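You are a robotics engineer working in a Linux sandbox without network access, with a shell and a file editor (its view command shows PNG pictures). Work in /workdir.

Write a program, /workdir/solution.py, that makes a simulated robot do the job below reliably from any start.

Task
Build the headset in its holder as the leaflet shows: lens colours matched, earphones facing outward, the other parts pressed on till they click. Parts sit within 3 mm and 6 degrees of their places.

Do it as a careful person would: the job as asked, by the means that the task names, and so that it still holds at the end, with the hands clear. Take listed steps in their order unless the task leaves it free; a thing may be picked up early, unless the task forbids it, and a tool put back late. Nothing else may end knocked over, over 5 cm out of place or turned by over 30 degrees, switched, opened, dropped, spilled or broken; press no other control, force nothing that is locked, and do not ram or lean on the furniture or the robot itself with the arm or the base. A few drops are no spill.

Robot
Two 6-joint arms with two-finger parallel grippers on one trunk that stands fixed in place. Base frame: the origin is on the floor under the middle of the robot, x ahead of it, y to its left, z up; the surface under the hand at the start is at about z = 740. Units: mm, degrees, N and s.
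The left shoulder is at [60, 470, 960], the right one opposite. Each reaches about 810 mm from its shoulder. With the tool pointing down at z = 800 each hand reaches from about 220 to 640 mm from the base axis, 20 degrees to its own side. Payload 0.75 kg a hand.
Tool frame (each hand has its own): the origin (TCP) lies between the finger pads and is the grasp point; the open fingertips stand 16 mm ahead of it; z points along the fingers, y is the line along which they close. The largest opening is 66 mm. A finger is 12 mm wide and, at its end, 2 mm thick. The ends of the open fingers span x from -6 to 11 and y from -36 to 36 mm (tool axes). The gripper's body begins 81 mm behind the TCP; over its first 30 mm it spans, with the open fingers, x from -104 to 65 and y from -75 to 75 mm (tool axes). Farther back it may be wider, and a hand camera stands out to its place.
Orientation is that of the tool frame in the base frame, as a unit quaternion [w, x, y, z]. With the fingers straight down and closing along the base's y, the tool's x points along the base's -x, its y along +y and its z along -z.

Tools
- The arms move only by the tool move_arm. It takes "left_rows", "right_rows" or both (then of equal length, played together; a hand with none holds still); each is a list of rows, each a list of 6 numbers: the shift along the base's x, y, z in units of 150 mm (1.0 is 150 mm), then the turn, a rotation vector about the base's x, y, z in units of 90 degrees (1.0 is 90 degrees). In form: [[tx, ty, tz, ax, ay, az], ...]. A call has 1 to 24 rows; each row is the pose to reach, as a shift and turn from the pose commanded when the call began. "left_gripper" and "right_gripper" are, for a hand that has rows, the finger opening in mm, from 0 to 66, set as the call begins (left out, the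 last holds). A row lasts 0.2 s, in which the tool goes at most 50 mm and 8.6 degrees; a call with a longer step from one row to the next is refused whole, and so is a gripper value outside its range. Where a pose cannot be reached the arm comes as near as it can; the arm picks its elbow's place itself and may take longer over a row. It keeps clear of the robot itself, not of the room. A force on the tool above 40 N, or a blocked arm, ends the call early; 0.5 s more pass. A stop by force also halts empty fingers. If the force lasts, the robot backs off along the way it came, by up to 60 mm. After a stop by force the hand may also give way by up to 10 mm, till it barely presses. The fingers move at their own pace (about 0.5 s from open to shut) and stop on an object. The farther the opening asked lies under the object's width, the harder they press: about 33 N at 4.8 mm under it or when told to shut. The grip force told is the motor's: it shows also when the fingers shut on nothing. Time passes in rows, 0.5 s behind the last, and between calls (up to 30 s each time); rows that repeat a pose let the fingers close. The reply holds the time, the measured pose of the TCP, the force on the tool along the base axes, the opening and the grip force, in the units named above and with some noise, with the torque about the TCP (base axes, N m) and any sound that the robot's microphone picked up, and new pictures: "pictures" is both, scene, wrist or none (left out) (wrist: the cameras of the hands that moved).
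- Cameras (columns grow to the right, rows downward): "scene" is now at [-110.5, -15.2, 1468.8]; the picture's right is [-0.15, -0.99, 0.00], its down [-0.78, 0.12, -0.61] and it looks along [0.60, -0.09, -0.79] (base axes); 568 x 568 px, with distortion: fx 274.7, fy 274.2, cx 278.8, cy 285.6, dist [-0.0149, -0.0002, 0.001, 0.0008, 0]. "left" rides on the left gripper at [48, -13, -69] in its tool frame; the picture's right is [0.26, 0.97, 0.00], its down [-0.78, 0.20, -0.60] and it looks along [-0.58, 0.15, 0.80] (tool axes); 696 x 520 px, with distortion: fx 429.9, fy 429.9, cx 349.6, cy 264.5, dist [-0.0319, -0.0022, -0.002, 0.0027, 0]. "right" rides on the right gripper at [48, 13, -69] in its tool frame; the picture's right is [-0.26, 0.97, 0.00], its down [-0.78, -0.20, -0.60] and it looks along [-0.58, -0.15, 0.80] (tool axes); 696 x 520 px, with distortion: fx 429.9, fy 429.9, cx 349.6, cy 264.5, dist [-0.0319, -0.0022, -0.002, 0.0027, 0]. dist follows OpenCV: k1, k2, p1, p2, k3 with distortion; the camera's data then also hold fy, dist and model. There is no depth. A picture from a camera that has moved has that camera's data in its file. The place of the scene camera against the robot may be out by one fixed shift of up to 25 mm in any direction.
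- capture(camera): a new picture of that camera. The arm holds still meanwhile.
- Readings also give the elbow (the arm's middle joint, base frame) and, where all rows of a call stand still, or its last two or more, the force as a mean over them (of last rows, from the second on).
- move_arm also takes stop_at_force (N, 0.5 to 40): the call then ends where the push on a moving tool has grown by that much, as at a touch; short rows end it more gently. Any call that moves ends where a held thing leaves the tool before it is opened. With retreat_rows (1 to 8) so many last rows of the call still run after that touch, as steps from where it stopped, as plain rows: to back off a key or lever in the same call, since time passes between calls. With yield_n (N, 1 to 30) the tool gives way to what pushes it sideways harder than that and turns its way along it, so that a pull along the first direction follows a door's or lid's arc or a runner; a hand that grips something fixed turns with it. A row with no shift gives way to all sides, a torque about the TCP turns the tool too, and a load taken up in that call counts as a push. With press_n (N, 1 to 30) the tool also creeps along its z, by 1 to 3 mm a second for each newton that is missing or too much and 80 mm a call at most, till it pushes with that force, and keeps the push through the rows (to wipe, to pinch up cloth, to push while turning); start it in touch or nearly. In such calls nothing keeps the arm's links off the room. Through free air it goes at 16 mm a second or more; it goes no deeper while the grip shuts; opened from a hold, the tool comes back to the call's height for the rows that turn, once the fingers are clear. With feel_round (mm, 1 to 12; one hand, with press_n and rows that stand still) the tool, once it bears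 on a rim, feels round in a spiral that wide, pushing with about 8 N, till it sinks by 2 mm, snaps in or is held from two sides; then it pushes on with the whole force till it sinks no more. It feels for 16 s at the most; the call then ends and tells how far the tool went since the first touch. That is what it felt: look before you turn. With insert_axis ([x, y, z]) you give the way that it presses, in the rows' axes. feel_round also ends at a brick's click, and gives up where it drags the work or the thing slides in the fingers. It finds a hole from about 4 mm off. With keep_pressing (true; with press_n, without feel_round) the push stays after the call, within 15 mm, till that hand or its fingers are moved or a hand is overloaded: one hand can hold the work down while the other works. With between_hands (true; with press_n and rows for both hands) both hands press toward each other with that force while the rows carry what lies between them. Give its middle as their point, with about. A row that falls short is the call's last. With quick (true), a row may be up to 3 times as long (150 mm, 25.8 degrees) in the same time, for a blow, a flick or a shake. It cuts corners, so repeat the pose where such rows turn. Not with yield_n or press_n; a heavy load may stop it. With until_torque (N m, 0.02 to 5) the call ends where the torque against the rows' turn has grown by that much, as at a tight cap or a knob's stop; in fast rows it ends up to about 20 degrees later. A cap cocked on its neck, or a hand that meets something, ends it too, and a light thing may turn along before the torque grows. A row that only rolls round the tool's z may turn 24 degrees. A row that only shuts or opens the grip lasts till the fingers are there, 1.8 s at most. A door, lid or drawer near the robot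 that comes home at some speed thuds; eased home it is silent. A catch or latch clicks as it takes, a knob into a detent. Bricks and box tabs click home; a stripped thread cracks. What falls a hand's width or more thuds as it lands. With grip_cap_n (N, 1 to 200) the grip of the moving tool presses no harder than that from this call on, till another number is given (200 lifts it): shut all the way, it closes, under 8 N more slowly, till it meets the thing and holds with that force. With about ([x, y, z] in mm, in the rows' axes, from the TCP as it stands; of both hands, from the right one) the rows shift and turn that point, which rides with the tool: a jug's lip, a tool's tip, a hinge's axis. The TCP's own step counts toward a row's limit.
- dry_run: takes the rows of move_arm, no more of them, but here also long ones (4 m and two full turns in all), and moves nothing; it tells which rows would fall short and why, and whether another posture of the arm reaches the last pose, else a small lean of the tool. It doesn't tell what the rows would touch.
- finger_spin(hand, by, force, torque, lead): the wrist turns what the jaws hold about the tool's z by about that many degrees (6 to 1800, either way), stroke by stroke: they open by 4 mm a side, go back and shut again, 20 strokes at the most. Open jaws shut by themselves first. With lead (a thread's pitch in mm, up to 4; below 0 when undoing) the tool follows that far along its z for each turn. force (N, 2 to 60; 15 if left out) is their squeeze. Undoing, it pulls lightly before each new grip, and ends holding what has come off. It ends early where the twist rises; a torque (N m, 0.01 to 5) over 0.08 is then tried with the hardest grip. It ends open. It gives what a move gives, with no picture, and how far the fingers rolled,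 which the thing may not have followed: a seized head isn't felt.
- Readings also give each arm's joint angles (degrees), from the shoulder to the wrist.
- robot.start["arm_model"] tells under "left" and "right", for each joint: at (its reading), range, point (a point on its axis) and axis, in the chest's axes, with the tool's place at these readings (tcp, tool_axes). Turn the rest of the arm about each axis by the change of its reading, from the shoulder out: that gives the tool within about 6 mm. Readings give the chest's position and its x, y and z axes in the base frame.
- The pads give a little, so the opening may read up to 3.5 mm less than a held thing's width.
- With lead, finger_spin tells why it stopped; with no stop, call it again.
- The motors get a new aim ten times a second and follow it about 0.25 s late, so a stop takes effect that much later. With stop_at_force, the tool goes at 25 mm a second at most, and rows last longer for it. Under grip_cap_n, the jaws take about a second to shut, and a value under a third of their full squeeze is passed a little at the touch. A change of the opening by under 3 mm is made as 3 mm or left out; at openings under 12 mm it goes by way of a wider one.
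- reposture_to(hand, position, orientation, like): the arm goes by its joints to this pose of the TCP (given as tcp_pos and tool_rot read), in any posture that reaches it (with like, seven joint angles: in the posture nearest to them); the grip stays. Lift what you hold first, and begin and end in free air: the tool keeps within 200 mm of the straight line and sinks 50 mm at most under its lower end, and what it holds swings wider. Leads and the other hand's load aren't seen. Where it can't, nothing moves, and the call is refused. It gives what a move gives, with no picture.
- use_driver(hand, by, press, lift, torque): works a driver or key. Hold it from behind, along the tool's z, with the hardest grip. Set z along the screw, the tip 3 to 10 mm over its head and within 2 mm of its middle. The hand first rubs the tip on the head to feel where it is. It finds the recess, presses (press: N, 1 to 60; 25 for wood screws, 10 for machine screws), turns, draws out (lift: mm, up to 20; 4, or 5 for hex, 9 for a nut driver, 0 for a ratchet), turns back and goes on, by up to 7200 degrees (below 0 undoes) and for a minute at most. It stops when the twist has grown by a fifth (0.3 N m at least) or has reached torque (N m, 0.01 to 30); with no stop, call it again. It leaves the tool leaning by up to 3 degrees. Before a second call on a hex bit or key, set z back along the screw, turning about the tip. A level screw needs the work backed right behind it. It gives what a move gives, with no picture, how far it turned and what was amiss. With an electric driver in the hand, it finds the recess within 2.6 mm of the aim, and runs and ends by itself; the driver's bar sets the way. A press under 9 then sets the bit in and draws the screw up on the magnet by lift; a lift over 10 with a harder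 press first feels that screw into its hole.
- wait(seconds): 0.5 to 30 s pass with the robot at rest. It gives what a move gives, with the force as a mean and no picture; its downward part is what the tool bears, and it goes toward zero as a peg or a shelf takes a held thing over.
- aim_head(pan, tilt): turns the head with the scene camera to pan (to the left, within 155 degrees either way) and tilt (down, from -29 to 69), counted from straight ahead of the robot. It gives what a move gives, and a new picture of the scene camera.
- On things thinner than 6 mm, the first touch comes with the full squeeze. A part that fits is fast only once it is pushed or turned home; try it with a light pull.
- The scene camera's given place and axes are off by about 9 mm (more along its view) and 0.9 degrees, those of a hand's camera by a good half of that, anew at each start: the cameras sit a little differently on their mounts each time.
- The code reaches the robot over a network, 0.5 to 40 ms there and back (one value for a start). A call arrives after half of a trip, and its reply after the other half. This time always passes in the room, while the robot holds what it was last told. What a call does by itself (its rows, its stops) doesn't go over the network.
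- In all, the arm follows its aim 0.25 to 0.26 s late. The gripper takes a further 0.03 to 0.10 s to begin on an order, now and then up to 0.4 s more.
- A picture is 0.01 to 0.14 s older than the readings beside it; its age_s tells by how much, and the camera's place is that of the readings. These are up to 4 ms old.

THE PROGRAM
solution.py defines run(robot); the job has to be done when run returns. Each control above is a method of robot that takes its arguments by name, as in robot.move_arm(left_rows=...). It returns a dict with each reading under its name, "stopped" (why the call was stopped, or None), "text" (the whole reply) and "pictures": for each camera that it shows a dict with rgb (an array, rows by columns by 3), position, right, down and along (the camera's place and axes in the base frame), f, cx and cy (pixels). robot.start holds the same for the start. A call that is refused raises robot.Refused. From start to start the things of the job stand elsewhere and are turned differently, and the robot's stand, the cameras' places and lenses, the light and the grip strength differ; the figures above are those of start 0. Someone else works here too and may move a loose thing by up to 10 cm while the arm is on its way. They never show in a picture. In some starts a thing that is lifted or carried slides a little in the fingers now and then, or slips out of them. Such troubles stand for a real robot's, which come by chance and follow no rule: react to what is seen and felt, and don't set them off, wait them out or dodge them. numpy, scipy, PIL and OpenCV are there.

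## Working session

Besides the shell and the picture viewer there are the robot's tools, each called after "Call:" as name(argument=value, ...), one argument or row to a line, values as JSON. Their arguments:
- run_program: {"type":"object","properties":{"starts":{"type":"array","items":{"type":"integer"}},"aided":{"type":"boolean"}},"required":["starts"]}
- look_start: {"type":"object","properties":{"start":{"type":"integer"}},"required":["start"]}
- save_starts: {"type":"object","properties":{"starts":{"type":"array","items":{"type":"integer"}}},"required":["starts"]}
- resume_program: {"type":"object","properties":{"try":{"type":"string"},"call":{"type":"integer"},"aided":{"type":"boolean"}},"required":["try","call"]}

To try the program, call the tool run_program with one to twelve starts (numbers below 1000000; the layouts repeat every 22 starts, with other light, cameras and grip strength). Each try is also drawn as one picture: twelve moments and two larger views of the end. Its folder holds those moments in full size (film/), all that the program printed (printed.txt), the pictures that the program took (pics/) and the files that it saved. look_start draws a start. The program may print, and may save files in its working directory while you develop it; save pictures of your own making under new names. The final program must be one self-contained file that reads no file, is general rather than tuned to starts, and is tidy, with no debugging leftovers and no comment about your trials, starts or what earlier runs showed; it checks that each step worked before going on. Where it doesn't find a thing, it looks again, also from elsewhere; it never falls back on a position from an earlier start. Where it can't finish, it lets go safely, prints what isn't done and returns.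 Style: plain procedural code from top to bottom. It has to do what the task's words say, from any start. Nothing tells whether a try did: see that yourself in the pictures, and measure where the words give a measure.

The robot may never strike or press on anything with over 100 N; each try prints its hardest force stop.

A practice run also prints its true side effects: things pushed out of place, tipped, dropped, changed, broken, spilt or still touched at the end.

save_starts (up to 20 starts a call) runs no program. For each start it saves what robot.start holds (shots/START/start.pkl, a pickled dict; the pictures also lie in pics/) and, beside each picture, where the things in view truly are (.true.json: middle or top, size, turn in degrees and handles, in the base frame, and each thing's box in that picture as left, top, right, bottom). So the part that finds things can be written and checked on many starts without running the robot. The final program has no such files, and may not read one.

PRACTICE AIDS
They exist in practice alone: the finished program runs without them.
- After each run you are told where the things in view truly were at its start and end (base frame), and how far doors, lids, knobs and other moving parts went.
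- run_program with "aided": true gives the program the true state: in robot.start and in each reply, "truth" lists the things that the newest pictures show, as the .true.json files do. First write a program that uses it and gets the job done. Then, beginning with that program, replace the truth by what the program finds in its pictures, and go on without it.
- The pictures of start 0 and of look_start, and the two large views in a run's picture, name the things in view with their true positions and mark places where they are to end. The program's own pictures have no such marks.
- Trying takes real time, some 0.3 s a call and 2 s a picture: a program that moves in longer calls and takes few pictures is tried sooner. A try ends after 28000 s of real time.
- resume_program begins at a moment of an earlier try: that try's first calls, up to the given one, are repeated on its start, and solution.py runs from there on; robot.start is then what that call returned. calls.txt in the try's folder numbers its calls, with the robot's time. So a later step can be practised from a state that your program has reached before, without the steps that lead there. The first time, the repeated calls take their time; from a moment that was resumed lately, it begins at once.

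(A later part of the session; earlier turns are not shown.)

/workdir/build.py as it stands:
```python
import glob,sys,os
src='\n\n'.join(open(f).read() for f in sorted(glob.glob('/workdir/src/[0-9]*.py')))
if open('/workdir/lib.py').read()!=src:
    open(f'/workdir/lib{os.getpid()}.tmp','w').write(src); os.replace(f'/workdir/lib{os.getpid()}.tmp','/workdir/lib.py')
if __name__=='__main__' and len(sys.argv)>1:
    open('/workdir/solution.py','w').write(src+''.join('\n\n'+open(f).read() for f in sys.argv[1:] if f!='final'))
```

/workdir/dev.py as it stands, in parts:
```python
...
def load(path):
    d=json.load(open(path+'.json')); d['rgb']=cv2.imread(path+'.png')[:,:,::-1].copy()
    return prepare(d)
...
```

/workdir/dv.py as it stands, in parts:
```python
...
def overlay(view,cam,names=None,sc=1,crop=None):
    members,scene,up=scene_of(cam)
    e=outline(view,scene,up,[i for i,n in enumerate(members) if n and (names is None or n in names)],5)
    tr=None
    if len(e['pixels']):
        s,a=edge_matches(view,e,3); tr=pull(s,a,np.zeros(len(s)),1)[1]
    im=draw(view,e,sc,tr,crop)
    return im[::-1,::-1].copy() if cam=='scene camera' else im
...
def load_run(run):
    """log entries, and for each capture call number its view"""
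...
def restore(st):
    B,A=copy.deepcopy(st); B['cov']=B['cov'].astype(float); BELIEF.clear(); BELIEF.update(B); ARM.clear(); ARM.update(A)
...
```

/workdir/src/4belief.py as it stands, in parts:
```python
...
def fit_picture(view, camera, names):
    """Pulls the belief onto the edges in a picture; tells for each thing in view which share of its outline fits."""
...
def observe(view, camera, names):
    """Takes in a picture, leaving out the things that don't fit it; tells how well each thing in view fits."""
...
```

View /workdir/runs/014_start0/film.png

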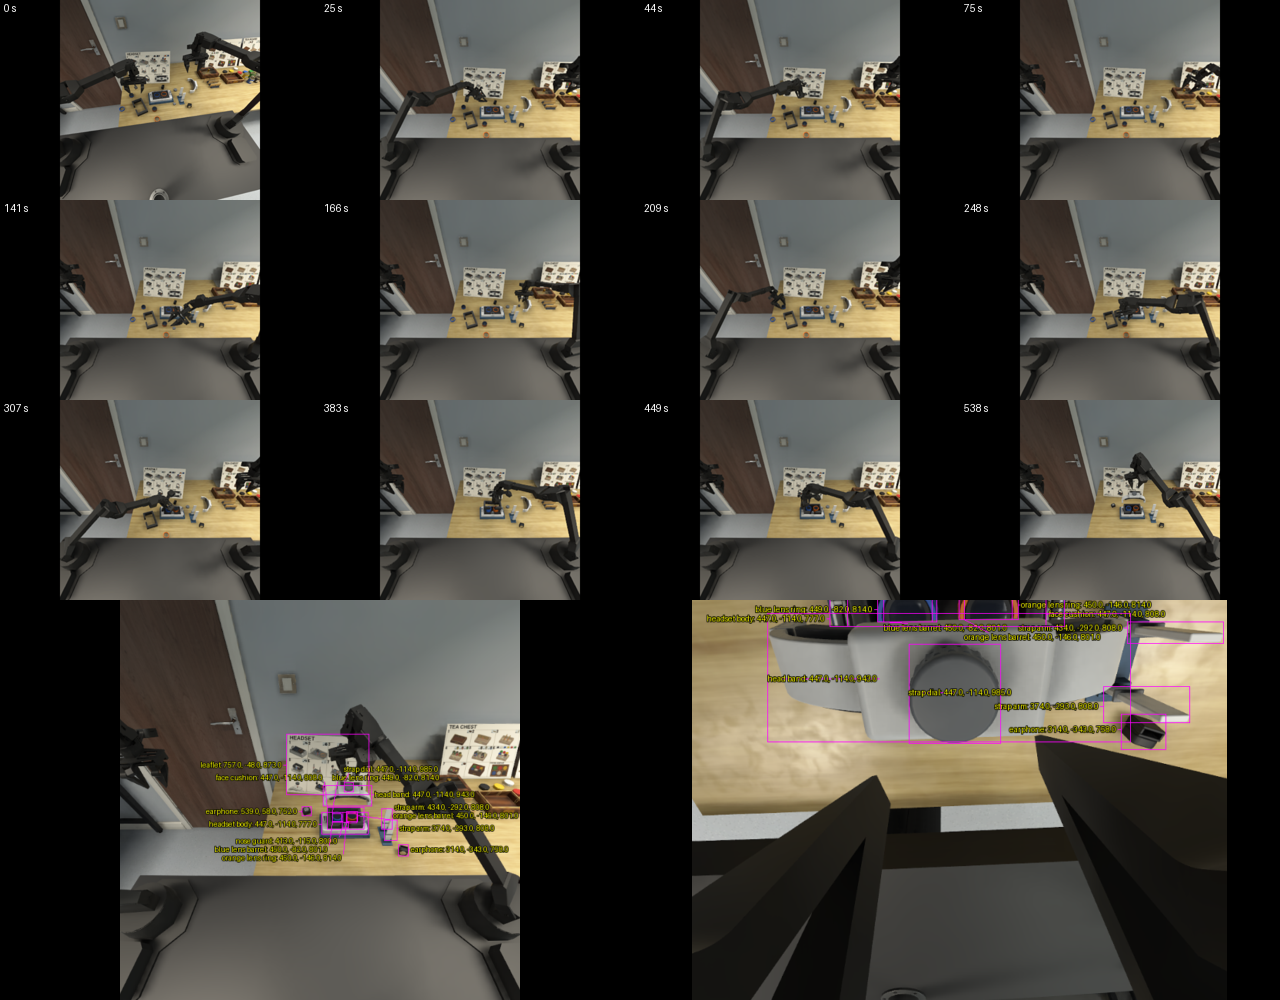

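```bash
cd /workdir; cat > an7.py <<'EOF'
import pickle,sys
L=pickle.load(open(f'runs/{sys.argv[1]}/log.pkl','rb')); last={}
for e in L:
    if e[0]=='call':
        for t in e[4].get('truth') or []:
            if sys.argv[2] in t['name']:
                k=(t['name'],tuple(t['centre']),t['yaw'],t['tilt'])
                if k not in last: last[k]=1; print(e[1],k)
        if e[4].get('heard'): print(e[1],'heard',e[4]['heard'])
EOF
python3 an7.py 014_start0 'strap arm'; python3 an7.py 014_start2 'strap arm' | head -40; grep -v ' obs ' runs/014_start2/notes.txt | cut -c1-200 | sed -n '/begin face/,$p' | head -90
```

```text
0 ('strap arm', (367.0, -293.0, 808.0), 0.0, 0)
0 ('strap arm', (427.0, -293.0, 808.0), 0.0, 0)
107 heard snap
137 heard snap
165 heard snap
195 heard snap
224 heard snap
290 heard thud
293 ('strap arm', (360.0, -301.0, 809.0), 0.0, 11)
294 ('strap arm', (374.0, -293.0, 808.0), 0.0, 7)
294 ('strap arm', (434.0, -292.0, 808.0), 0.0, 7)
316 heard snap
347 heard snap
0 ('strap arm', (417.0, -293.0, 808.0), 0.0, 0)
0 ('strap arm', (477.0, -293.0, 808.0), 0.0, 0)
85 heard snap
114 heard snap
144 heard snap
174 heard snap
203 heard snap
267 ('strap arm', (417.0, -295.0, 846.0), 0.0, 1)
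269 ('strap arm', (496.0, -154.0, 952.0), 158.0, 40)
270 ('strap arm', (495.0, -28.0, 895.0), -89.0, 0)
272 ('strap arm', (494.0, -33.0, 873.0), -89.0, 8)
274 ('strap arm', (494.0, -31.0, 873.0), -89.0, 9)
275 ('strap arm', (492.0, -33.0, 867.0), -90.0, 8)
276 ('strap arm', (490.0, -36.0, 864.0), -89.0, 9)
277 ('strap arm', (495.0, -30.0, 865.0), -89.0, 1)
279 ('strap arm', (494.0, -30.0, 858.0), -89.0, 1)
280 ('strap arm', (494.0, -29.0, 853.0), -90.0, 2)
281 ('strap arm', (494.0, -29.0, 853.0), -89.0, 2)
282 ('strap arm', (494.0, -28.0, 853.0), -89.0, 2)
285 ('strap arm', (495.0, -28.0, 853.0), -89.0, 2)
287 ('strap arm', (498.0, -28.0, 853.0), -89.0, 1)
288 ('strap arm', (498.0, -28.0, 853.0), -89.0, 0)
293 ('strap arm', (470.0, -293.0, 808.0), 0.0, 7)
294 ('strap arm', (484.0, -293.0, 808.0), 0.0, 7)
321 ('strap arm', (497.0, -28.0, 853.0), -89.0, 0)
344 ('strap arm', (497.0, -29.0, 853.0), -88.0, 1)
345 ('strap arm', (499.0, -27.0, 853.0), -89.0, 2)
346 ('strap arm', (500.0, -27.0, 853.0), -89.0, 3)
348 ('strap arm', (500.0, -29.0, 853.0), -90.0, 3)
349 ('strap arm', (500.0, -27.0, 853.0), -90.0, 3)
350 ('strap arm', (500.0, -28.0, 853.0), -90.0, 3)
351 ('strap arm', (500.0, -25.0, 853.0), -90.0, 4)
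352 ('strap arm', (500.0, -24.0, 853.0), -90.0, 5)
353 ('strap arm', (500.0, -22.0, 853.0), -90.0, 6)
354 ('strap arm', (498.0, -24.0, 853.0), -90.0, 4)
356 ('strap arm', (495.0, -29.0, 853.0), -90.0, 3)
357 ('strap arm', (498.0, -26.0, 853.0), -90.0, 1)
358 ('strap arm', (497.0, -27.0, 853.0), -90.0, 0)
[208 ] MARK begin face cushion
[208 ] PLAN face cushion 2.27 left 181 None
[218 ] held 8.2 [-0.81 -0.54 -0.14 -1.47  0.54 -0.18]
[225 ] set down [ 2.11 -2.31  0.01 -0.   -0.26 -0.11] [([321.0, -56.0, 759.0], 1.0, 0)]
[225 ] PLAN face cushion 0.16 right 109 body
[239 ] held 8.2 [-1.09 -1.75 -0.88  1.69  1.31 -0.06]
[241 ] MARK hover face cushion
[245 362.8]   ready [1. 1.] [-1.01  1.62  0.  ] [-0.83 -1.84 11.03 -0.84  1.48 -0.16]
[246 364.7]   catch 6 [-0.53 -2.22  3.56 -0.62  1.38 -0.04] [-3.0, -1.6, 4.3]
[247 366.9]   catch 13 [ 1.23  0.08  3.02 -1.16  1.87 -0.45] [1.6, -0.6, 9.4]
[248 369.0]   catch 20 [ 1.18 -0.24  2.2  -0.17  0.49 -0.34] [8.1, 4.3, 5.1]
[249 ]   seen [ 0.64 -1.9   2.96 -0.07  0.2  -0.29] [([498.0, -114.0, 808.0], -90.0, 0)] [([498.0, -114.0, 777.0], -90.0, 0)]
[250 371.6]   sink 3 7 [ 0.61 -1.94  2.66 -0.43  0.22 -0.26] [-10.9, -7.7, 7.8] 
[251 373.5]   sink 1.7 12 [ 1.17 -2.02  1.93 -0.55 -0.26 -0.26] [-7.4, -6.6, 12.9] 
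[252 375.5]   sink 0.9 18 [ 1.41 -2.36  0.79 -0.67 -0.48  0.05] [-7.6, -5.3, 16.8] 
[253 377.4]   sink -0.2 24 [ 1.67 -2.43  0.42 -0.79 -0.66  0.1 ] [-7.2, -5.1, 23.3] 
[254 379.4]   sink -0.6 30 [ 2.04 -2.65 -0.27 -1.13 -0.99  0.3 ] [-6.8, -4.7, 27.9] 
[255 381.3]   sink 0 3 [ 0.56 -2.11  2.16 -0.27 -0.04 -0.07] [-11.7, -8.0, 6.3] 
[256 ]   home [ 0.69 -2.15  3.05  0.62  0.06 -0.31] [([498.0, -114.0, 808.0], -90.0, 0)] [([498.0, -114.0, 777.0], -90.0, 0)]
[259 ]   left [-0.08 -0.61  0.59 -0.28 -0.17 -0.49] [([497.0, -114.0, 808.0], -90.0, 0)] [([498.0, -114.0, 777.0], -90.0, 0)]
[259 ] MARK begin left strap arm
[259 ] PLAN left strap arm 1.13 right 15 body
[268 ] held 4.8 [-0.28  0.25 -0.54 -0.61 -0.14 -0.12]
[271 ] MARK hover left strap arm
[274 406.6]   ready [-1. -1.] [ 6.3  -6.21  0.  ] [ 2.62  3.94 21.74  6.7  -6.19  0.1 ]
[275 408.6]   catch 6 [ 0.31  0.6  15.64  6.13 -5.69 -0.2 ] [0.4, 3.0, 1.9]
[276 410.7]   catch 13 [-1.58 -2.41 12.65  5.91 -5.9  -0.04] [9.0, 10.3, -1.9]
[277 412.9]   catch 20 [-3.13 -3.03 13.07 -0.14  0.65  0.09] [-6.1, -6.3, -1.0]
[278 ]   seen [-2.11 -1.8  12.55 -0.16  0.77 -0.08] [([495.0, -30.0, 865.0], -89.0, 1), ([477.0, -293.0, 808.0], 0.0, 0)] [([497.0, -116.0, 777.0], -90.0, 0)]
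[279 415.6]   sink 16 7 [-3.45 -1.65  5.73 -0.41  0.94  0.15] [-5.2, -7.6, -1.7] 
[280 417.5]   sink 5 4 [-3.28 -1.03  0.62 -0.45  0.53 -0.11] [-6.1, -8.6, -0.2] 
[281 419.5]   sink -0.4 12 [-2.52  0.33  0.2  -0.02  0.09  0.38] [-5.3, -6.3, 12.1] 
[282 421.5]   sink -0.8 18 [-2.49  0.52 -0.01 -0.18  0.21  0.37] [-4.0, -5.7, 17.0] 
[283 423.4]   sink -1.0 24 [-2.65 -0.11 -0.24 -0.17  0.25  0.1 ] [-5.9, -6.3, 21.0] 
[284 425.4]   sink -1.2 30 [-2.86 -0.49 -0.59 -0.17  0.26  0.13] [-4.2, -5.0, 23.9] 
[285 427.6]   sink 0 3 [-1.9   0.36  0.55  0.07  0.18  0.28] [-6.5, -8.4, 1.4] 
[286 ]   home [-2.47  0.12  0.85  0.11  0.17  0.33] [([495.0, -28.0, 853.0], -89.0, 2), ([477.0, -293.0, 808.0], 0.0, 0)] [([497.0, -115.0, 777.0], -90.0, 0)]
[289 ]   left [ 0.08 -0.29  0.05 -0.51  0.36  1.17] [([498.0, -28.0, 853.0], -89.0, 0), ([477.0, -293.0, 808.0], 0.0, 0)] [([497.0, -115.0, 777.0], -90.0, 0)]
[289 ] MARK begin right strap arm
[289 ] PLAN right strap arm 0.58 right 12 body
[292 ] TROUBLE the right strap arm isn't where it was
[292 ] MARK begin left earphone
[292 ] PLAN left earphone 2.7 right 87 body
[293 445.9] TROUBLE the right arm stopped: stopped in row 15 (right hand): the force on the tool passed its limit at 40 N (the readings are from after the stop); the commanded pose is now the measured
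[293 445.9] MARK begin right earphone
[293 445.9] PLAN right earphone 0.47 right 180 body
[305 ] held 32.9 [ 0.12 -0.56 -0.39  0.52 -0.35 -0.03]
[307 ] MARK hover right earphone
[311 463.7]   ready [1. 1.] [ 6.3  -6.21  0.  ] [-3.07 -1.01 84.81  6.45 -6.1   0.16]
[312 465.6]   catch 6 [-4.38 -2.9  79.85  5.99 -5.82  0.12] [0.8, 0.0, 1.5]
[313 467.8]   catch 13 [-1.44  1.77 76.82  5.77 -5.42  0.06] [-7.5, -3.7, -2.0]
[314 469.9]   catch 20 [-1.83  2.82 76.35 -0.22  0.65 -0.1 ] [-7.7, -6.0, -2.3]
[315 ]   seen [-1.84  3.1  76.75 -0.33  0.43 -0.14] [([448.0, -373.0, 758.0], 10.0, 0), ([496.0, -205.0, 931.0], -90.0, 1)] [([497.0, -115.0, 777.0], -90.0, 0)]
[316 472.1]   sink 76.5 7 [-3.89 -0.96 70.25 -0.97  1.64 -0.  ] [-8.3, -4.9, -1.9] 
[317 476.7]   sink 5 4 [-2.69 -0.25  4.17 -0.16  0.8   0.07] [1.0, 0.7, 2.2] 
[318 478.6]   sink 3.2 6 [-5.61 -2.24 -2.8  -0.94  1.31  0.14] [-5.5, -4.1, 0.2] 
[319 480.6]   sink 0 3 [-3.87 -1.24 -2.51 -0.65  0.77  0.03] [-6.6, -4.7, -1.7] 
[320 ]   home [-4.21 -1.24 -2.18 -0.53  0.6   0.07] [([448.0, -373.0, 758.0], 10.0, 0), ([493.0, -208.0, 852.0], -90.0, 1)] [([497.0, -115.0, 777.0], -90.0, 0)]
[323 ]   left [ 0.  0.  0.  0.  0. -0.] [([448.0, -373.0, 758.0], 10.0, 0), ([472.0, -251.0, 758.0], -120.0, 0)] [([497.0, -115.0, 777.0], -90.0, 0)]
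[323 ] MARK begin head band
[323 ] PLAN head band 3.02 right 120 body
[335 ] held 29.1 [ 0.05 -0.05 -0.64  0.18  0.3  -0.18]
[339 ] MARK hover head band
[343 514.7]   ready [1. 1.] [ 0.   -6.21  0.  ] [-3.33 -0.88 22.05 -0.38 -6.37 -0.34]
[344 516.6]   catch 6 [-4.24 -1.35 14.55  0.15 -6.03 -0.2 ] [-0.4, -1.1, 4.5]
[345 518.8]   catch 13 [-1.26  2.72 14.56 -0.08 -5.82 -0.07] [-3.0, -4.2, 4.1]
[346 521.0]   catch 20 [ 0.14  1.99 15.6   0.32  0.06 -0.49] [0.5, -0.3, -0.2]
[347 ]   seen [ 0.2   1.97 15.6   0.3   0.03 -0.56] [([497.0, -114.0, 960.0], 89.0, 0)] [([497.0, -115.0, 777.0], -90.0, 0)]
[348 523.1]   sink 14 7 [-0.08 -0.87 13.94  1.03  0.34 -0.9 ] [-2.5, -3.8, 6.9] 
[349 525.3]   sink 5 4 [ 1.06  2.37 12.91  1.34 -1.01 -0.33] [-0.6, -2.9, 7.8] 
[350 527.2]   sink 11.9 12 [-0.83 -0.06 10.5   1.85  0.64 -1.04] [-1.2, -1.4, 9.4] 
[351 529.2]   sink 9.5 18 [-2.18 -1.66  0.5   2.05  1.77 -1.37] [-0.9, -2.3, 11.4] 
[352 531.7]   sink -0.5 24 [ -0.59  -8.36 -15.42   2.68   2.77  -2.7 ] [-0.2, -4.6, 15.6] 
[353 533.7]   sink -16.4 30 [  0.45  -8.8  -29.38   4.31   3.14  -3.18] [-0.9, -5.0, 20.7] 
[354 536.9]   sink 0 3 [ 0.13 -6.4  -6.9  -0.76  0.81 -1.37] [0.8, -0.3, -4.4] 
[355 ]   home [-0.59 -6.38 -7.56 -0.76  0.92 -1.38] [([498.0, -113.0, 939.0], 94.0, 13)] [([497.0, -114.0, 777.0], -90.0, 0)]
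[358 ]   left [-0. -0.  0. -0.  0.  0.] [([512.0, -113.0, 859.0], 75.0, 168)] [([497.0, -114.0, 777.0], -90.0, 0)]
[358 ] MARK begin strap dial
[358 ] PLAN strap dial 1.14 right 1837 body
[370 ] held 32.5 [ 0.08 -0.71  0.48  0.9   3.23  0.17]
[372 563.7] TROUBLE the right arm stopped: out of reach
```

```bash
cd /workdir; for s in 5 21; do grep -v ' obs ' runs/014_start$s/notes.txt | cut -c1-150 | grep -E 'PLAN|snap|home|failed|TROUBLE|seen'; tail -5 runs/014_start$s/notes.txt | cut -c1-200; done
```

```text
[41 82.0] PLAN nose guard 6.91 right 390 None
[58 ] PLAN nose guard 1.12 left 85 body
[78 ]   seen [-0.71  0.94  3.11  0.54 -0.09 -0.33] [([462.0, 36.0, 802.0], -90.0, 1)] [([496.0, 36.0, 777.0], -90.0, 0)]
[83 144.5]   sink 0.5 30 [-0.02  0.28  0.24  0.04 -0.2  -0.17] [5.9, -7.1, 18.6] snap
[85 ]   home [-0.32  0.16  0.86  0.01 -0.11  0.04] [([462.0, 36.0, 801.0], -89.0, 0)] [([496.0, 36.0, 777.0], -90.0, 0)]
[88 ] PLAN blue lens barrel 0.54 left 877 body
[107 ]   seen [ 1.89 -1.28  3.82 -0.22  0.12  0.16] [([501.0, 66.0, 805.0], 31.0, 1)] [([498.0, 34.0, 777.0], -90.0, 0)]
[110 177.2]   sink 2.1 18 [ 0.85 -0.41  0.03 -0.03 -0.09  0.2 ] [8.0, -7.4, 11.5] snap
[112 ]   home [ 0.37  0.09  0.49 -0.26 -0.36  0.41] [([500.0, 67.0, 801.0], 31.0, 1)] [([497.0, 35.0, 777.0], -90.0, 0)]
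[115 ] PLAN orange lens barrel 1.46 left 662 body
[135 ]   seen [ 0.51 -0.14  4.94 -0.23 -0.18 -0.44] [([499.0, 4.0, 806.0], 175.0, 1)] [([496.0, 36.0, 777.0], -90.0, 0)]
[140 218.8]   sink 1.5 30 [ 0.36 -0.23 -0.73 -0.32  0.04  0.24] [10.9, -12.7, 16.0] snap
[142 ]   home [ 0.28 -0.15  0.23 -0.3  -0.22  0.09] [([499.0, 4.0, 802.0], 175.0, 0)] [([496.0, 36.0, 777.0], -90.0, 0)]
[145 ] PLAN blue lens ring 1.52 left 2197 body
[165 ]   seen [-0.06  0.17  2.04 -0.2  -0.33  0.32] [([500.0, 67.0, 815.0], 71.0, 1)] [([497.0, 35.0, 777.0], -90.0, 0)]
[170 257.5]   sink 0.0 30 [-0.6   0.09 -0.16 -0.33  0.38  0.23] [6.5, -6.4, 20.9] snap
[172 ]   home [-0.18 -0.21  0.43  0.08 -0.1  -0.32] [([499.0, 67.0, 814.0], 70.0, 0)] [([496.0, 35.0, 777.0], -90.0, 0)]
[175 ] PLAN orange lens ring 2.52 left 1233 body
[196 ]   seen [-0.26  0.5   5.77 -0.42 -0.26  0.19] [([500.0, 3.0, 819.0], 66.0, 0)] [([498.0, 34.0, 777.0], -90.0, 0)]
[200 303.2]   sink 0.0 24 [-1.48  1.9  -0.13  0.32  0.35  0.11] [5.3, -6.9, 15.1] snap
[202 ]   home [ 0.04  0.    0.07  0.3  -0.01 -0.3 ] [([500.0, 3.0, 814.0], 65.0, 0)] [([497.0, 35.0, 777.0], -90.0, 0)]
[205 ] PLAN face cushion 3.15 left 105 body
[214 ] TROUBLE the face cushion doesn't sit right in the fingers
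[205 ] PLAN face cushion 3.15 left 105 body
[207 ] obs left camera {'face cushion': 0.63, 'holder': 0.66}
[209 ] obs left camera {'face cushion': 0.66, 'holder': 0.68}
[214 ] obs left camera {'face cushion': 0.23}
[214 ] TROUBLE the face cushion doesn't sit right in the fingers
[45 81.0] PLAN nose guard 6.8 left 390 None
[62 ] PLAN nose guard 0.68 right 12 body
[85 ]   seen [-0.37 -0.82  4.7  -0.32 -0.18  0.23] [([461.0, -67.0, 803.0], -90.0, 3)] [([496.0, -66.0, 777.0], -90.0, 0)]
[89 147.3]   sink 1.7 24 [ 1.35  0.05  1.6   0.25 -0.44 -0.08] [-0.7, -0.7, 17.7] snap
[91 ]   home [ 0.49 -0.21  1.39 -0.15 -0.05 -0.08] [([463.0, -66.0, 800.0], -90.0, 0)] [([497.0, -66.0, 777.0], -90.0, 0)]
[94 ] PLAN blue lens barrel 1.94 left 399 body
[115 ]   seen [-0.31  0.81  6.17 -0.16  0.23  0.07] [([499.0, -32.0, 807.0], 16.0, 2)] [([496.0, -64.0, 777.0], -90.0, 0)]
[121 ]   failed [-0.87  1.1   3.38  0.03 -0.02  0.05] [([498.0, -31.0, 804.0], 16.0, 4)] [([496.0, -64.0, 777.0], -90.0, 0)]
[130 ]   seen [-1.68  1.05  3.72 -0.53  0.05 -0.03] [([497.0, -31.0, 806.0], 16.0, 6)] [([496.0, -64.0, 778.0], -90.0, 2)]
[137 ]   home [-1.33  0.86  2.27 -0.33 -0.49  0.05] [([498.0, -31.0, 805.0], 16.0, 7)] [([496.0, -64.0, 778.0], -90.0, 0)]
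[140 ] PLAN orange lens barrel 0.29 right 756 body
[162 ]   seen [ 0.1   0.69  5.   -0.24  0.05  0.11] [([499.0, -98.0, 806.0], -69.0, 2)] [([496.0, -66.0, 777.0], -90.0, 0)]
[166 265.9]   sink 2.0 24 [ 0.17  0.68  0.15  0.28 -0.02 -0.11] [-3.1, -3.8, 18.1] snap
[168 ]   home [ 0.11  0.49  0.3   0.28 -0.47 -0.01] [([499.0, -98.0, 801.0], -70.0, 1)] [([496.0, -66.0, 777.0], -90.0, 0)]
[171 ] PLAN blue lens ring 2.1 right 2294 body
[189 ]   seen [-1.91  2.12  5.93  0.02 -0.97 -0.04] [([499.0, -31.0, 819.0], 119.0, 1)] [([498.0, -65.0, 777.0], -90.0, 0)]
[192 298.0]   sink 2.4 18 [-0.44  0.02  2.12 -0.11 -0.18  0.13] [-2.8, -2.4, 15.3] snap
[194 ]   home [-0.02  0.44  3.05 -0.18 -0.65  0.15] [([501.0, -33.0, 816.0], 119.0, 1)] [([498.0, -66.0, 777.0], -90.0, 0)]
[197 ] PLAN orange lens ring 1.08 right 1836 body
[220 ]   seen [ 0.18  0.56  2.17  0.11 -0.13  0.24] [([501.0, -97.0, 815.0], 143.0, 1)] [([498.0, -65.0, 777.0], -90.0, 0)]
[223 341.9]   sink 0.7 18 [-0.98 -0.4   0.26 -0.2   0.1  -0.06] [-5.9, -4.4, 15.4] snap
[225 ]   home [ 0.04  0.02  0.55 -0.29 -0.16  0.17] [([500.0, -98.0, 814.0], 143.0, 0)] [([497.0, -66.0, 777.0], -90.0, 0)]
[228 ] PLAN face cushion 2.85 left 681 body
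[240 ] TROUBLE the face cushion doesn't sit right in the fingers
[228 ] PLAN face cushion 2.85 left 681 body
[232 ] obs left camera {'face cushion': 0.47, 'right earphone': 0.65, 'holder': 0.69}
[234 ] obs left camera {'face cushion': 0.51, 'right earphone': 0.5, 'holder': 0.79}
[240 ] obs left camera {'face cushion': 0.36}
[240 ] TROUBLE the face cushion doesn't sit right in the fingers
```

```bash
cd /workdir; cat > ov.py <<'EOF'
# ov.py out run:call[:refit] ... -> overlays of the belief before (or after refit) at observe calls
from dv import *
import sys
ims=[]; cache={}
for a in sys.argv[2:]:
    run,n,*opt=a.split(':'); n=int(n)
    if run not in cache: cache[run]=load_run(run)
    L,view=cache[run]
    e=[e for e in L if e[0]=='observe' and e[1]==n][0]; restore(e[4]); v=view(n,e[2])
    f=e[5]
    if 'f' in opt: f=fit_picture(v,e[2],e[3])
    if 'o' in opt: f=observe(v,e[2],e[3])
    im=overlay(v,e[2]) if 'raw' not in opt else np.clip(v['rgb'][...,::-1],0,255).astype(np.uint8)
    if 'g' in opt: im=(255*(im/255.)**.5).astype(np.uint8)
    cv2.putText(im,a,(5,15),0,.5,(0,255,255)); ims.append(im); print(a,{k:round(x,2) for k,x in f.items()})
while len(ims)%2 and len(ims)>1: ims.append(0*ims[0])
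cv2.imwrite(sys.argv[1],np.vstack([np.hstack(ims[i:i+2]) for i in range(0,len(ims),2)]))
EOF
python3 ov.py v/a.png 014_start0:261 014_start0:263 014_start5:214:g 014_start21:240:g; grep -E '^\[(261|263) ' runs/014_start0/notes.txt
```

```text
014_start0:261 {'right strap arm': 0.78, 'holder': 0.78, 'right earphone': 0.83, 'left strap arm': 0.39}
014_start0:263 {'holder': 0.67, 'right strap arm': 0.36, 'right earphone': 0.31}
014_start5:214:g {'face cushion': 0.23}
014_start21:240:g {'face cushion': 0.36}
[261 ] obs right camera {'right strap ar': 0.78, 'holder': 0.78, 'right earphone': 0.83, 'left strap arm': 0.39}
[261 ] TROUBLE the left strap arm isn't where it was
[261 ] MARK begin right strap arm
[261 ] PLAN right strap arm 0.58 right 12 body
[263 ] obs right camera {'holder': 0.67, 'right strap ar': 0.36, 'right earphone': 0.31}
[263 ] TROUBLE the right strap arm isn't where it was
[263 ] MARK begin left earphone
[263 ] PLAN left earphone 0.85 right 182 body
```

View /workdir/v/a.png

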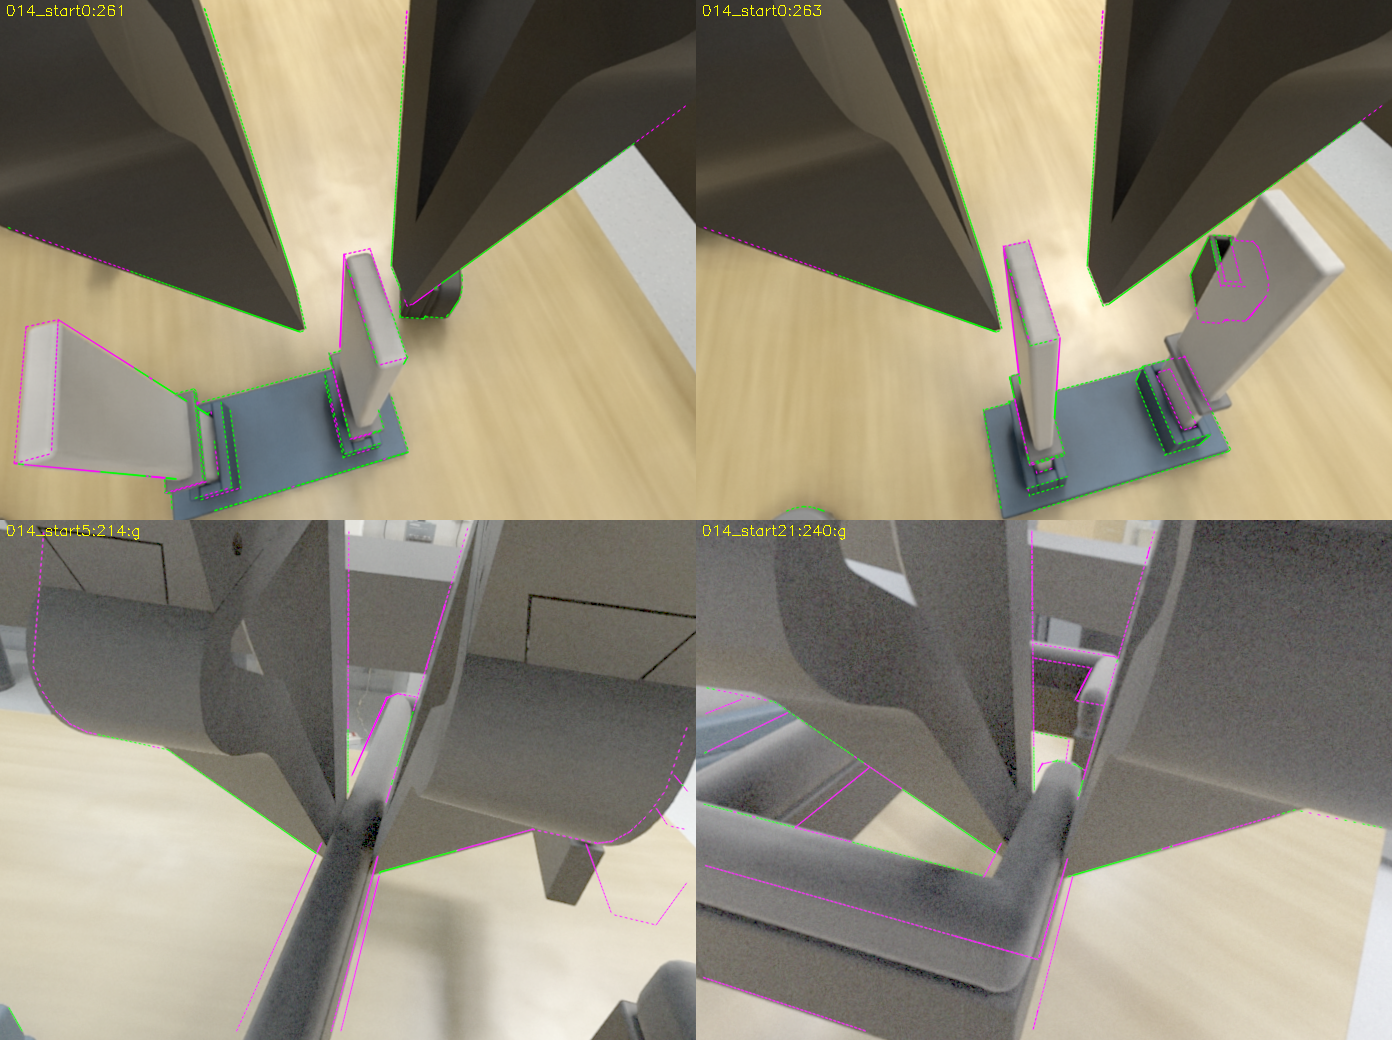

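```bash
cd /workdir; grep -E 'obs.*face cushion' runs/014_start0/notes.txt | sed -n '/\[2[3-6]/p' | cut -c1-200; python3 ov.py v/a.png 014_start21:232:g:raw 014_start21:234:g:raw 014_start0:231:g:raw 014_start0:259:g:raw 014_start5:207:g:raw 014_start0:241:g:raw >/dev/null
```

```text
[24 ] obs left camera {'body': 0.8, 'holder': 0.8, 'left earphone': 0.74, 'face cushion': 0.53}
[231 ] obs right camera {'face cushion': 0.55, 'holder': 0.43, 'body': 0.63}
[233 ] obs right camera {'face cushion': 0.63, 'body': 0.72, 'holder': 0.32}
[238 ] obs right camera {'face cushion': 0.61, 'body': 0.66, 'holder': 0.37}
[241 ] obs right camera {'body': 0.61, 'blue lens ring': 0.55, 'face cushion': 0.46, 'left earphone': 0.69, 'nose guard': 0.64, 'holder': 0.57, 'orange lens ri': 0.72, 'blue lens barr': 0.32}
[243 ] obs right camera {'body': 0.67, 'blue lens ring': 0.76, 'left earphone': 0.74, 'nose guard': 0.48, 'holder': 0.69, 'orange lens ri': 0.71, 'face cushion': 0.09, 'blue lens barr': 0.3}
[249 ] obs right camera {'body': 0.63, 'blue lens ring': 0.76, 'left earphone': 0.72, 'nose guard': 0.57, 'face cushion': 0.07, 'holder': 0.11, 'blue lens barr': 0.34}
[256 ] obs right camera {'body': 0.62, 'blue lens ring': 0.72, 'left earphone': 0.73, 'nose guard': 0.52, 'holder': 0.67, 'face cushion': 0.06, 'blue lens barr': 0.21, 'orange lens ri': 0.27}
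[259 ] obs right camera {'body': 0.65, 'face cushion': 0.47, 'orange lens ri': 0.73, 'blue lens ring': 0.74, 'holder': 0.76, 'left earphone': 0.75, 'nose guard': 0.64, 'right strap ar': 0.74, 'blue le
```

View /workdir/v/a.png

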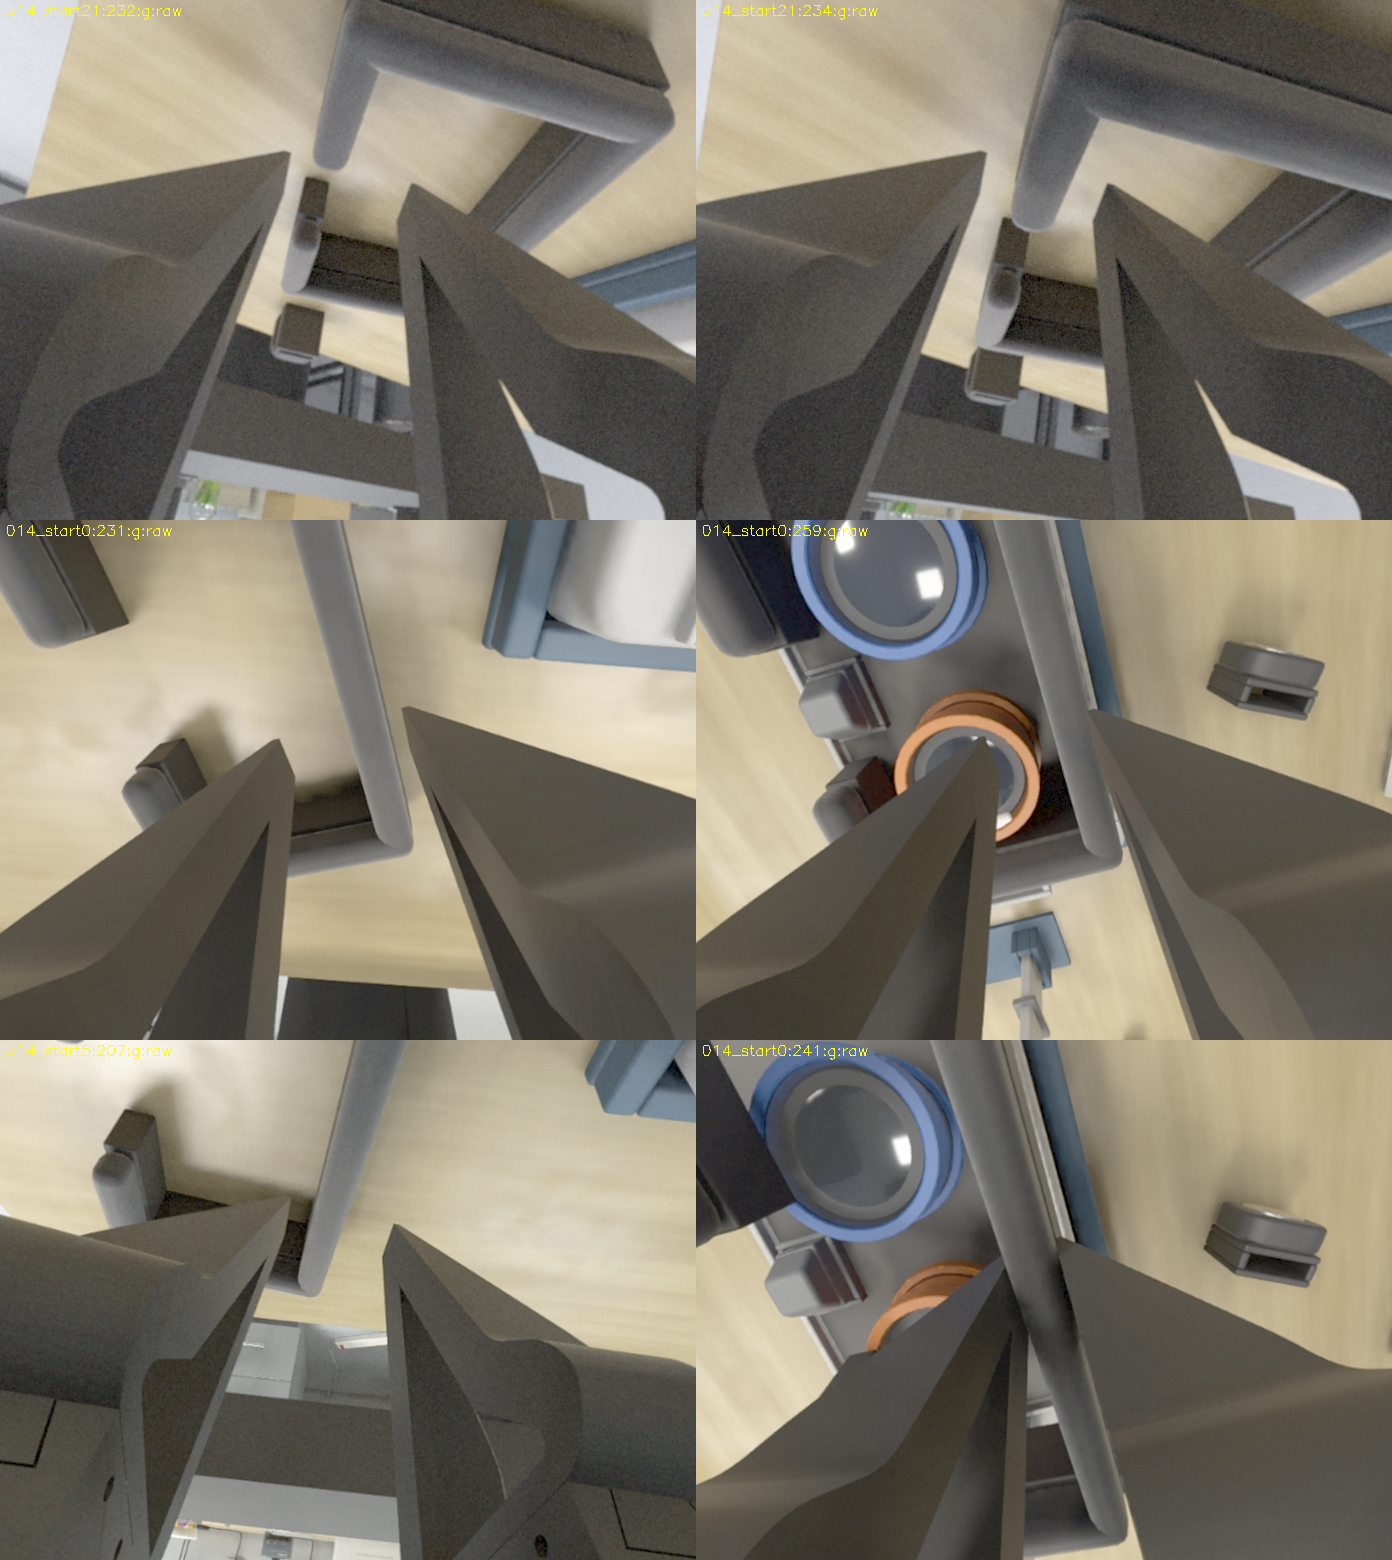

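```bash
cd /workdir; cat ba.py; sed -n 1,60p fit_parts.py
```

```text
"""dev: bundle adjustment of model dimensions. views: dict(view, cam=key, items=[(model fn, pose key or None, local pose, use)])"""
from dev import *
def allpts(sol): return np.vstack([p for s in sol for p in s[1:]])
def bundle(views,poses,priors,P,free,iters=((12,6),(8,3),(5,1.5),(4,1.0)),verbose=True,spacing=7.):
    keys=[k for k in priors]; N=len(free)+6*len(keys); off={k:len(free)+6*i for i,k in enumerate(keys)}
    P0=dict(P); mean={k:priors[k][0] for k in keys}
    for reach,spread in iters:
        cache={}
        def get(fn):
            if fn not in cache:
                sol=fn(P); V=allpts(sol); m=shape(*sol)
                dV=np.array([(allpts(fn({**P,k:P[k]+0.01}))-V)/0.01 for k in free]).reshape(len(free),len(V),3)
                E=m['edges']; ia=norm(E[:,None,0]-V).argmin(1); ib=norm(E[:,None,1]-V).argmin(1)
                cache[fn]=(m,dV,ia,ib)
            return cache[fn]
        rows=[]
        for w in views:
            C=poses[w['cam']]; Tw=[(poses[k] if k else np.eye(4))@L for fn,k,L,use in w['items']]
            scene=[(get(it[0])[0],inv(C)@T) for it,T in zip(w['items'],Tw)]+w.get('mask',[])
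            up=C[2,:3]; ed=outline(w['view'],scene,up,[i for i,it in enumerate(w['items']) if it[3]],spacing)
            sh,al=edge_matches(w['view'],ed,reach); J=np.zeros((len(sh),N))
            for i,(fn,k,L,use) in enumerate(w['items']):
                s=ed['owner']==i
                if not s.any(): continue
                m,dV,ia,ib=get(fn); T=scene[i][1]; pts=ed['points'][s]
                g=pixel_slopes(w['view'],T,pts,ed['normal'][s]); gw=g[:,:3]@C[:3,:3].T; X=apply(Tw[i],pts)
                if w['cam'] in off: J[s,off[w['cam']]:off[w['cam']]+6]-=np.c_[gw,np.radians(np.cross(X-C[:3,3],gw))]
                if k in off: J[s,off[k]:off[k]+6]+=np.c_[gw,np.radians(np.cross(X-poses[k][:3,3],gw))]
                a,b=m['edges'][:,0],m['edges'][:,1]; t=np.clip(((pts[:,None]-a)*(b-a)).sum(2)/((b-a)**2).sum(1),0,1)
                e=norm(a+t[...,None]*(b-a)-pts[:,None]).argmin(1); t=t[np.arange(len(e)),e]
                dp=dV[:,ia[e]]*(1-t)[:,None]+dV[:,ib[e]]*t[:,None]
                J[s,:len(free)]=np.einsum('knc,nc->nk',dp,g[:,:3]@T[:3,:3])
            cols=np.flatnonzero(np.abs(J).sum(0)); rows.append((J[:,cols],cols,sh,al)); w['edges']=ed; w['scene']=scene
        W=np.r_[[1/free[k]**2 for k in free],np.concatenate([1/np.array(priors[k][1],float)**2 for k in keys])]
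        x0=np.r_[[P0[k]-P[k] for k in free],np.concatenate([between(poses[k],mean[k]) for k in keys])]
        x=np.zeros(N)
        for sp in np.geomspace(spread*2,spread,5):
            H=np.diag(W); g=W*x0
            for w,(J,cols,sh,al) in zip(views,rows):
                s,t=pull(sh,al,J@x[cols],sp); w['trust']=t; w['res']=s-J@x[cols]; t=t/(2*sp)**2*w.get('w',1)
                H[np.ix_(cols,cols)]+=J.T@(J*t[:,None]); g[cols]+=J.T@(t*s)
            x=np.linalg.solve(H,g)
        for i,k in enumerate(free): P[k]+=x[i]
        for k in keys: poses[k]=nudged(poses[k],x[off[k]:off[k]+6])
        if verbose: print('trust',np.mean([w['trust'].mean() for w in views]).round(2),'rms',np.mean([np.sqrt((w['trust']*w['res']**2).sum()/w['trust'].sum()) for w in views]).round(2))
    sd=np.sqrt(np.diag(np.linalg.inv(H)))
    if verbose: print(', '.join(f'{k}={P[k]:.2f}({sd[i]:.2f})' for i,k in enumerate(free)))
    return P
from pm import *
import arm_fit2 as A2
from scipy.optimize import least_squares
PBf,bposes=pickle.load(open('body.pkl','rb'))
def armfit(start,h):
    d=[x for x in A2.D if x['h']==h and x['start']==start]
    for x in d: x['G']=np.zeros(6); x['qq']=x['q']; x['err']=np.zeros(6)
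    def un(v):
        p={k:np.zeros(n) for k,n in A2.SZ.items()}; p['off'],p['base'],p['mount']=v.reshape(3,6); return p
    s=least_squares(lambda v:np.r_[(np.array([between(A2.model(h,x,un(v)),x['C']) for x in d])/[.5,.5,.5,.1,.1,.1]).ravel(),v/np.r_[[2]*6,3,3,3,1,1,1,1.5,1.5,1.5,.3,.3,.3]],np.zeros(18))
    print(start,h,s.x.reshape(3,6).round(2).tolist())
    return lambda w:A2.model(h,dict(qq=np.delete(w['r'][h+'_joint angles'],2),G=np.zeros(6),err=np.zeros(6),M=w['M']),un(s.x))
def barrel(P,c=ORANGE): return [(BLACK,drum((P['b_r'],0),(P['b_r'],P['b_sh']))),(c,drum((P['b_r']+.1,P['b_c0']),(P['b_r']+.1,P['b_c1']))),((50,48,47),drum((P['b_n'],P['b_sh']),(P['b_n'],P['b_h']))),((22,28,48),drum((P['b_l'],P['b_h']-1),(P['b_l'],P['b_h']+.1)))]
def barrelb(P): return barrel(P,BLUE)
def ring(P,c=ORANGE): return [(c,drum((P['r_o'],0),(P['r_o'],P['r_h'])),drum((P['r_i'],0),(P['r_i'],P['r_h'])))]
def ringb(P): return ring(P,BLUE)
def dial(P): return [(GREY,drum((P['d_r'],0),(P['d_r'],P['d_h']-P['d_b']),(P['d_r']-P['d_b'],P['d_h'])))]
def nose(P): return [(GREY,slab(P['n_x'],P['n_y'],0,P['n_z'])),(GREY,np.vstack([slab(P['n_x'],P['n_y'],P['n_z'],P['n_z']+.1)[::2],slab(P['n_tx'],P['n_ty'],P['n_h']-.1,P['n_h'])[1::2]]))]
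def ear(P):
    return [(BLACK,slab(P['e_sx'],P['e_sy'],0,P['e_h']),slab(P['e_ix'],P['e_iy'],0,P['e_h'])),
      (BLACK,rounded(P['e_pz'],P['e_py'],P['e_pr'],(0,P['e_sx']),(0,P['e_px']-2),(2,P['e_px']))[:,::-1]+[0,0,P['e_pc']]),
      ((170,145,95),drum((P['e_dr'],P['e_px']-1),(P['e_dr'],P['e_dx']))[:,::-1]+[0,0,P['e_pc']])]
def cushion(P):
    X,Y,t,g,H,b=P['c_x'],P['c_y'],P['c_t'],P['c_g'],P['c_h'],P['c_b']
    def wall(x0,x1,y0,y1): return ((50,48,47),np.vstack([box(x0,x1,y0,y1,0,H-b),box(x0+b,x1-b,y0+b,y1-b,H-1,H)[1::2]]))
    return [wall(-X,X,Y-t,Y),wall(-X,-X+t,-Y,Y),wall(X-t,X,-Y,Y),wall(-X,-g,-Y,-Y+t),wall(g,X,-Y,-Y+t)]
def band(P):
    s=[]
    for g in (-1,1):
        s.append((WHITE,slab(P['a_sx'],P['a_sy'],0,P['a_sz'],x=g*P['a_c']),slab(3.5,12.5,0,P['a_sz']-4,x=g*P['a_c'])))
    def arc(a,b,y,angles): return np.array([(a*np.cos(t),s*y,P['a_z0']+b*np.sin(t)) for t in np.radians(angles) for s in (-1,1)])
    an=np.linspace(0,180,25)
    s.append((WHITE,arc(P['a_ao'],P['a_bo'],P['a_y'],an),arc(P['a_ai'],P['a_bi'],P['a_y'],an)))
    an=np.linspace(P['a_p0'],180-P['a_p0'],9)
    for k in range(8): s.append(((58,56,56),np.vstack([arc(P['a_ai'],P['a_bi'],P['a_py'],an[k:k+2]),arc(P['a_pa'],P['a_pb'],P['a_py'],an[k:k+2])])))
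    s.append((WHITE,rounded(P['a_hx'],P['a_hy'],P['a_hr'],(2,P['a_h0']),(0,P['a_h0']+2),(0,P['a_h1']-2),(2,P['a_h1']))))
    s.append((GREY,drum((P['a_pr'],P['a_h1']),(P['a_pr'],P['a_top']),sides=12)))
    return s
PP=dict(b_r=21,b_sh=20,b_c0=5,b_c1=14,b_n=18.5,b_h=26,b_l=14.5,r_o=23,r_i=19.3,r_h=10,d_r=16.5,d_h=14,d_b=1,n_x=11,n_y=7,n_z=12,n_tx=5,n_ty=6,n_h=24,
 e_sx=5.5,e_sy=14.5,e_ix=3.5,e_iy=12.5,e_h=36,e_pz=16.5,e_py=17,e_pr=6,e_px=17.5,e_pc=18,e_dr=11.5,e_dx=18.3,c_x=74,c_y=46,c_t=12,c_g=20,c_h=38,c_b=2,
 a_sx=6,a_sy=15,a_sz=20,a_c=87,a_z0=20,a_ao=91,a_bo=46,a_ai=84,a_bi=39,a_y=15,a_p0=25,a_py=16,a_pa=78,a_pb=33,a_hx=38,a_hy=23,a_hr=4,a_h0=60,a_h1=78,a_pr=4,a_top=86)
def lying(c,yaw,tilt,off): return pose(c)@turn('z',yaw)@turn('x',tilt)@pose(-np.array(off,float))
if __name__=='__main__':
    P=dict(PP); poses={};pri={};views=[]
    OBJ={0:[(barrel,(330,-45,740),0,0,(0,0,0)),(ring,(238,-53,740),0,0,(0,0,0)),(dial,(523,-277,740),0,0,(0,0,0)),(nose,(361,-223,747),111,90,(0,0,12)),(ear,(314,-343,740),162,0,(6.3,0,0)),(ear,(572,-159,740),63,0,(6.3,0,0)),(cushion,(372,78,740),-161,0,(0,0,0)),(band,(545,-463,761),-12,83,(0,0,43))],
         5:[(barrel,(347,32,740),0,0,(0,0,0)),(barrelb,(370,371,740),0,0,(0,0,0)),(ring,(381,109,740),0,0,(0,0,0)),(ringb,(291,147,740),0,0,(0,0,0)),(dial,(300,-193,740),0,0,(0,0,0)),(nose,(307,-122,747),-11,90,(0,0,12)),(ear,(375,-43,740),154,0,(6.3,0,0)),(ear,(367,-173,740),-44,0,(6.3,0,0)),(cushion,(416,259,740),169,0,(0,0,0)),(band,(567,-194,761),-92,83,(0,0,43))]}
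    fb=lambda _:body(PBf); fh=lambda _:holder(PBf); fs=lambda _:strap(PBf)
    for run,start,B in (('005_start0',0,(447,-115,740)),('006_start5',5,(497,35,740))):
        cam={h:armfit(start,h) for h in (('left','right') if start else ('right',))}
        items=[(fb,None,bposes['b',start],1),(fh,None,pose(B),1),(fs,None,bposes['s1',start],0),(fs,None,bposes['s2',start],0)]
        for i,(fn,c,yaw,tilt,off) in enumerate(OBJ[start]):
            k=('o',start,i); poses[k]=lying(c,yaw,tilt,off); pri[k]=(poses[k].copy(),[1,1,1,1,1,1] if fn is band else [1,1,.05,.05,.05,1]); items.append((fn,k,np.eye(4),1))
        V=runviews(run,start)
        for n,w in enumerate(V[:-3] if start==0 else V[4:8:3]+V[11::4]):
            w['items']=items; w['n']=(start,n)
            if w['cam'] in bposes: poses[w['cam']]=bposes[w['cam']]; pri[w['cam']]=(poses[w['cam']].copy(),[.5,.5,.5,.1,.1,.1])
            else:
                poses[w['cam']]=cam[w['h']](w); pri[w['cam']]=(poses[w['cam']].copy(),[3,3,2,.4,.4,.4])
                coarse(w,[(shape(*it[0](P)),poses[it[1]]) for it in items[4:]],poses,25)
            views.append(w)
```

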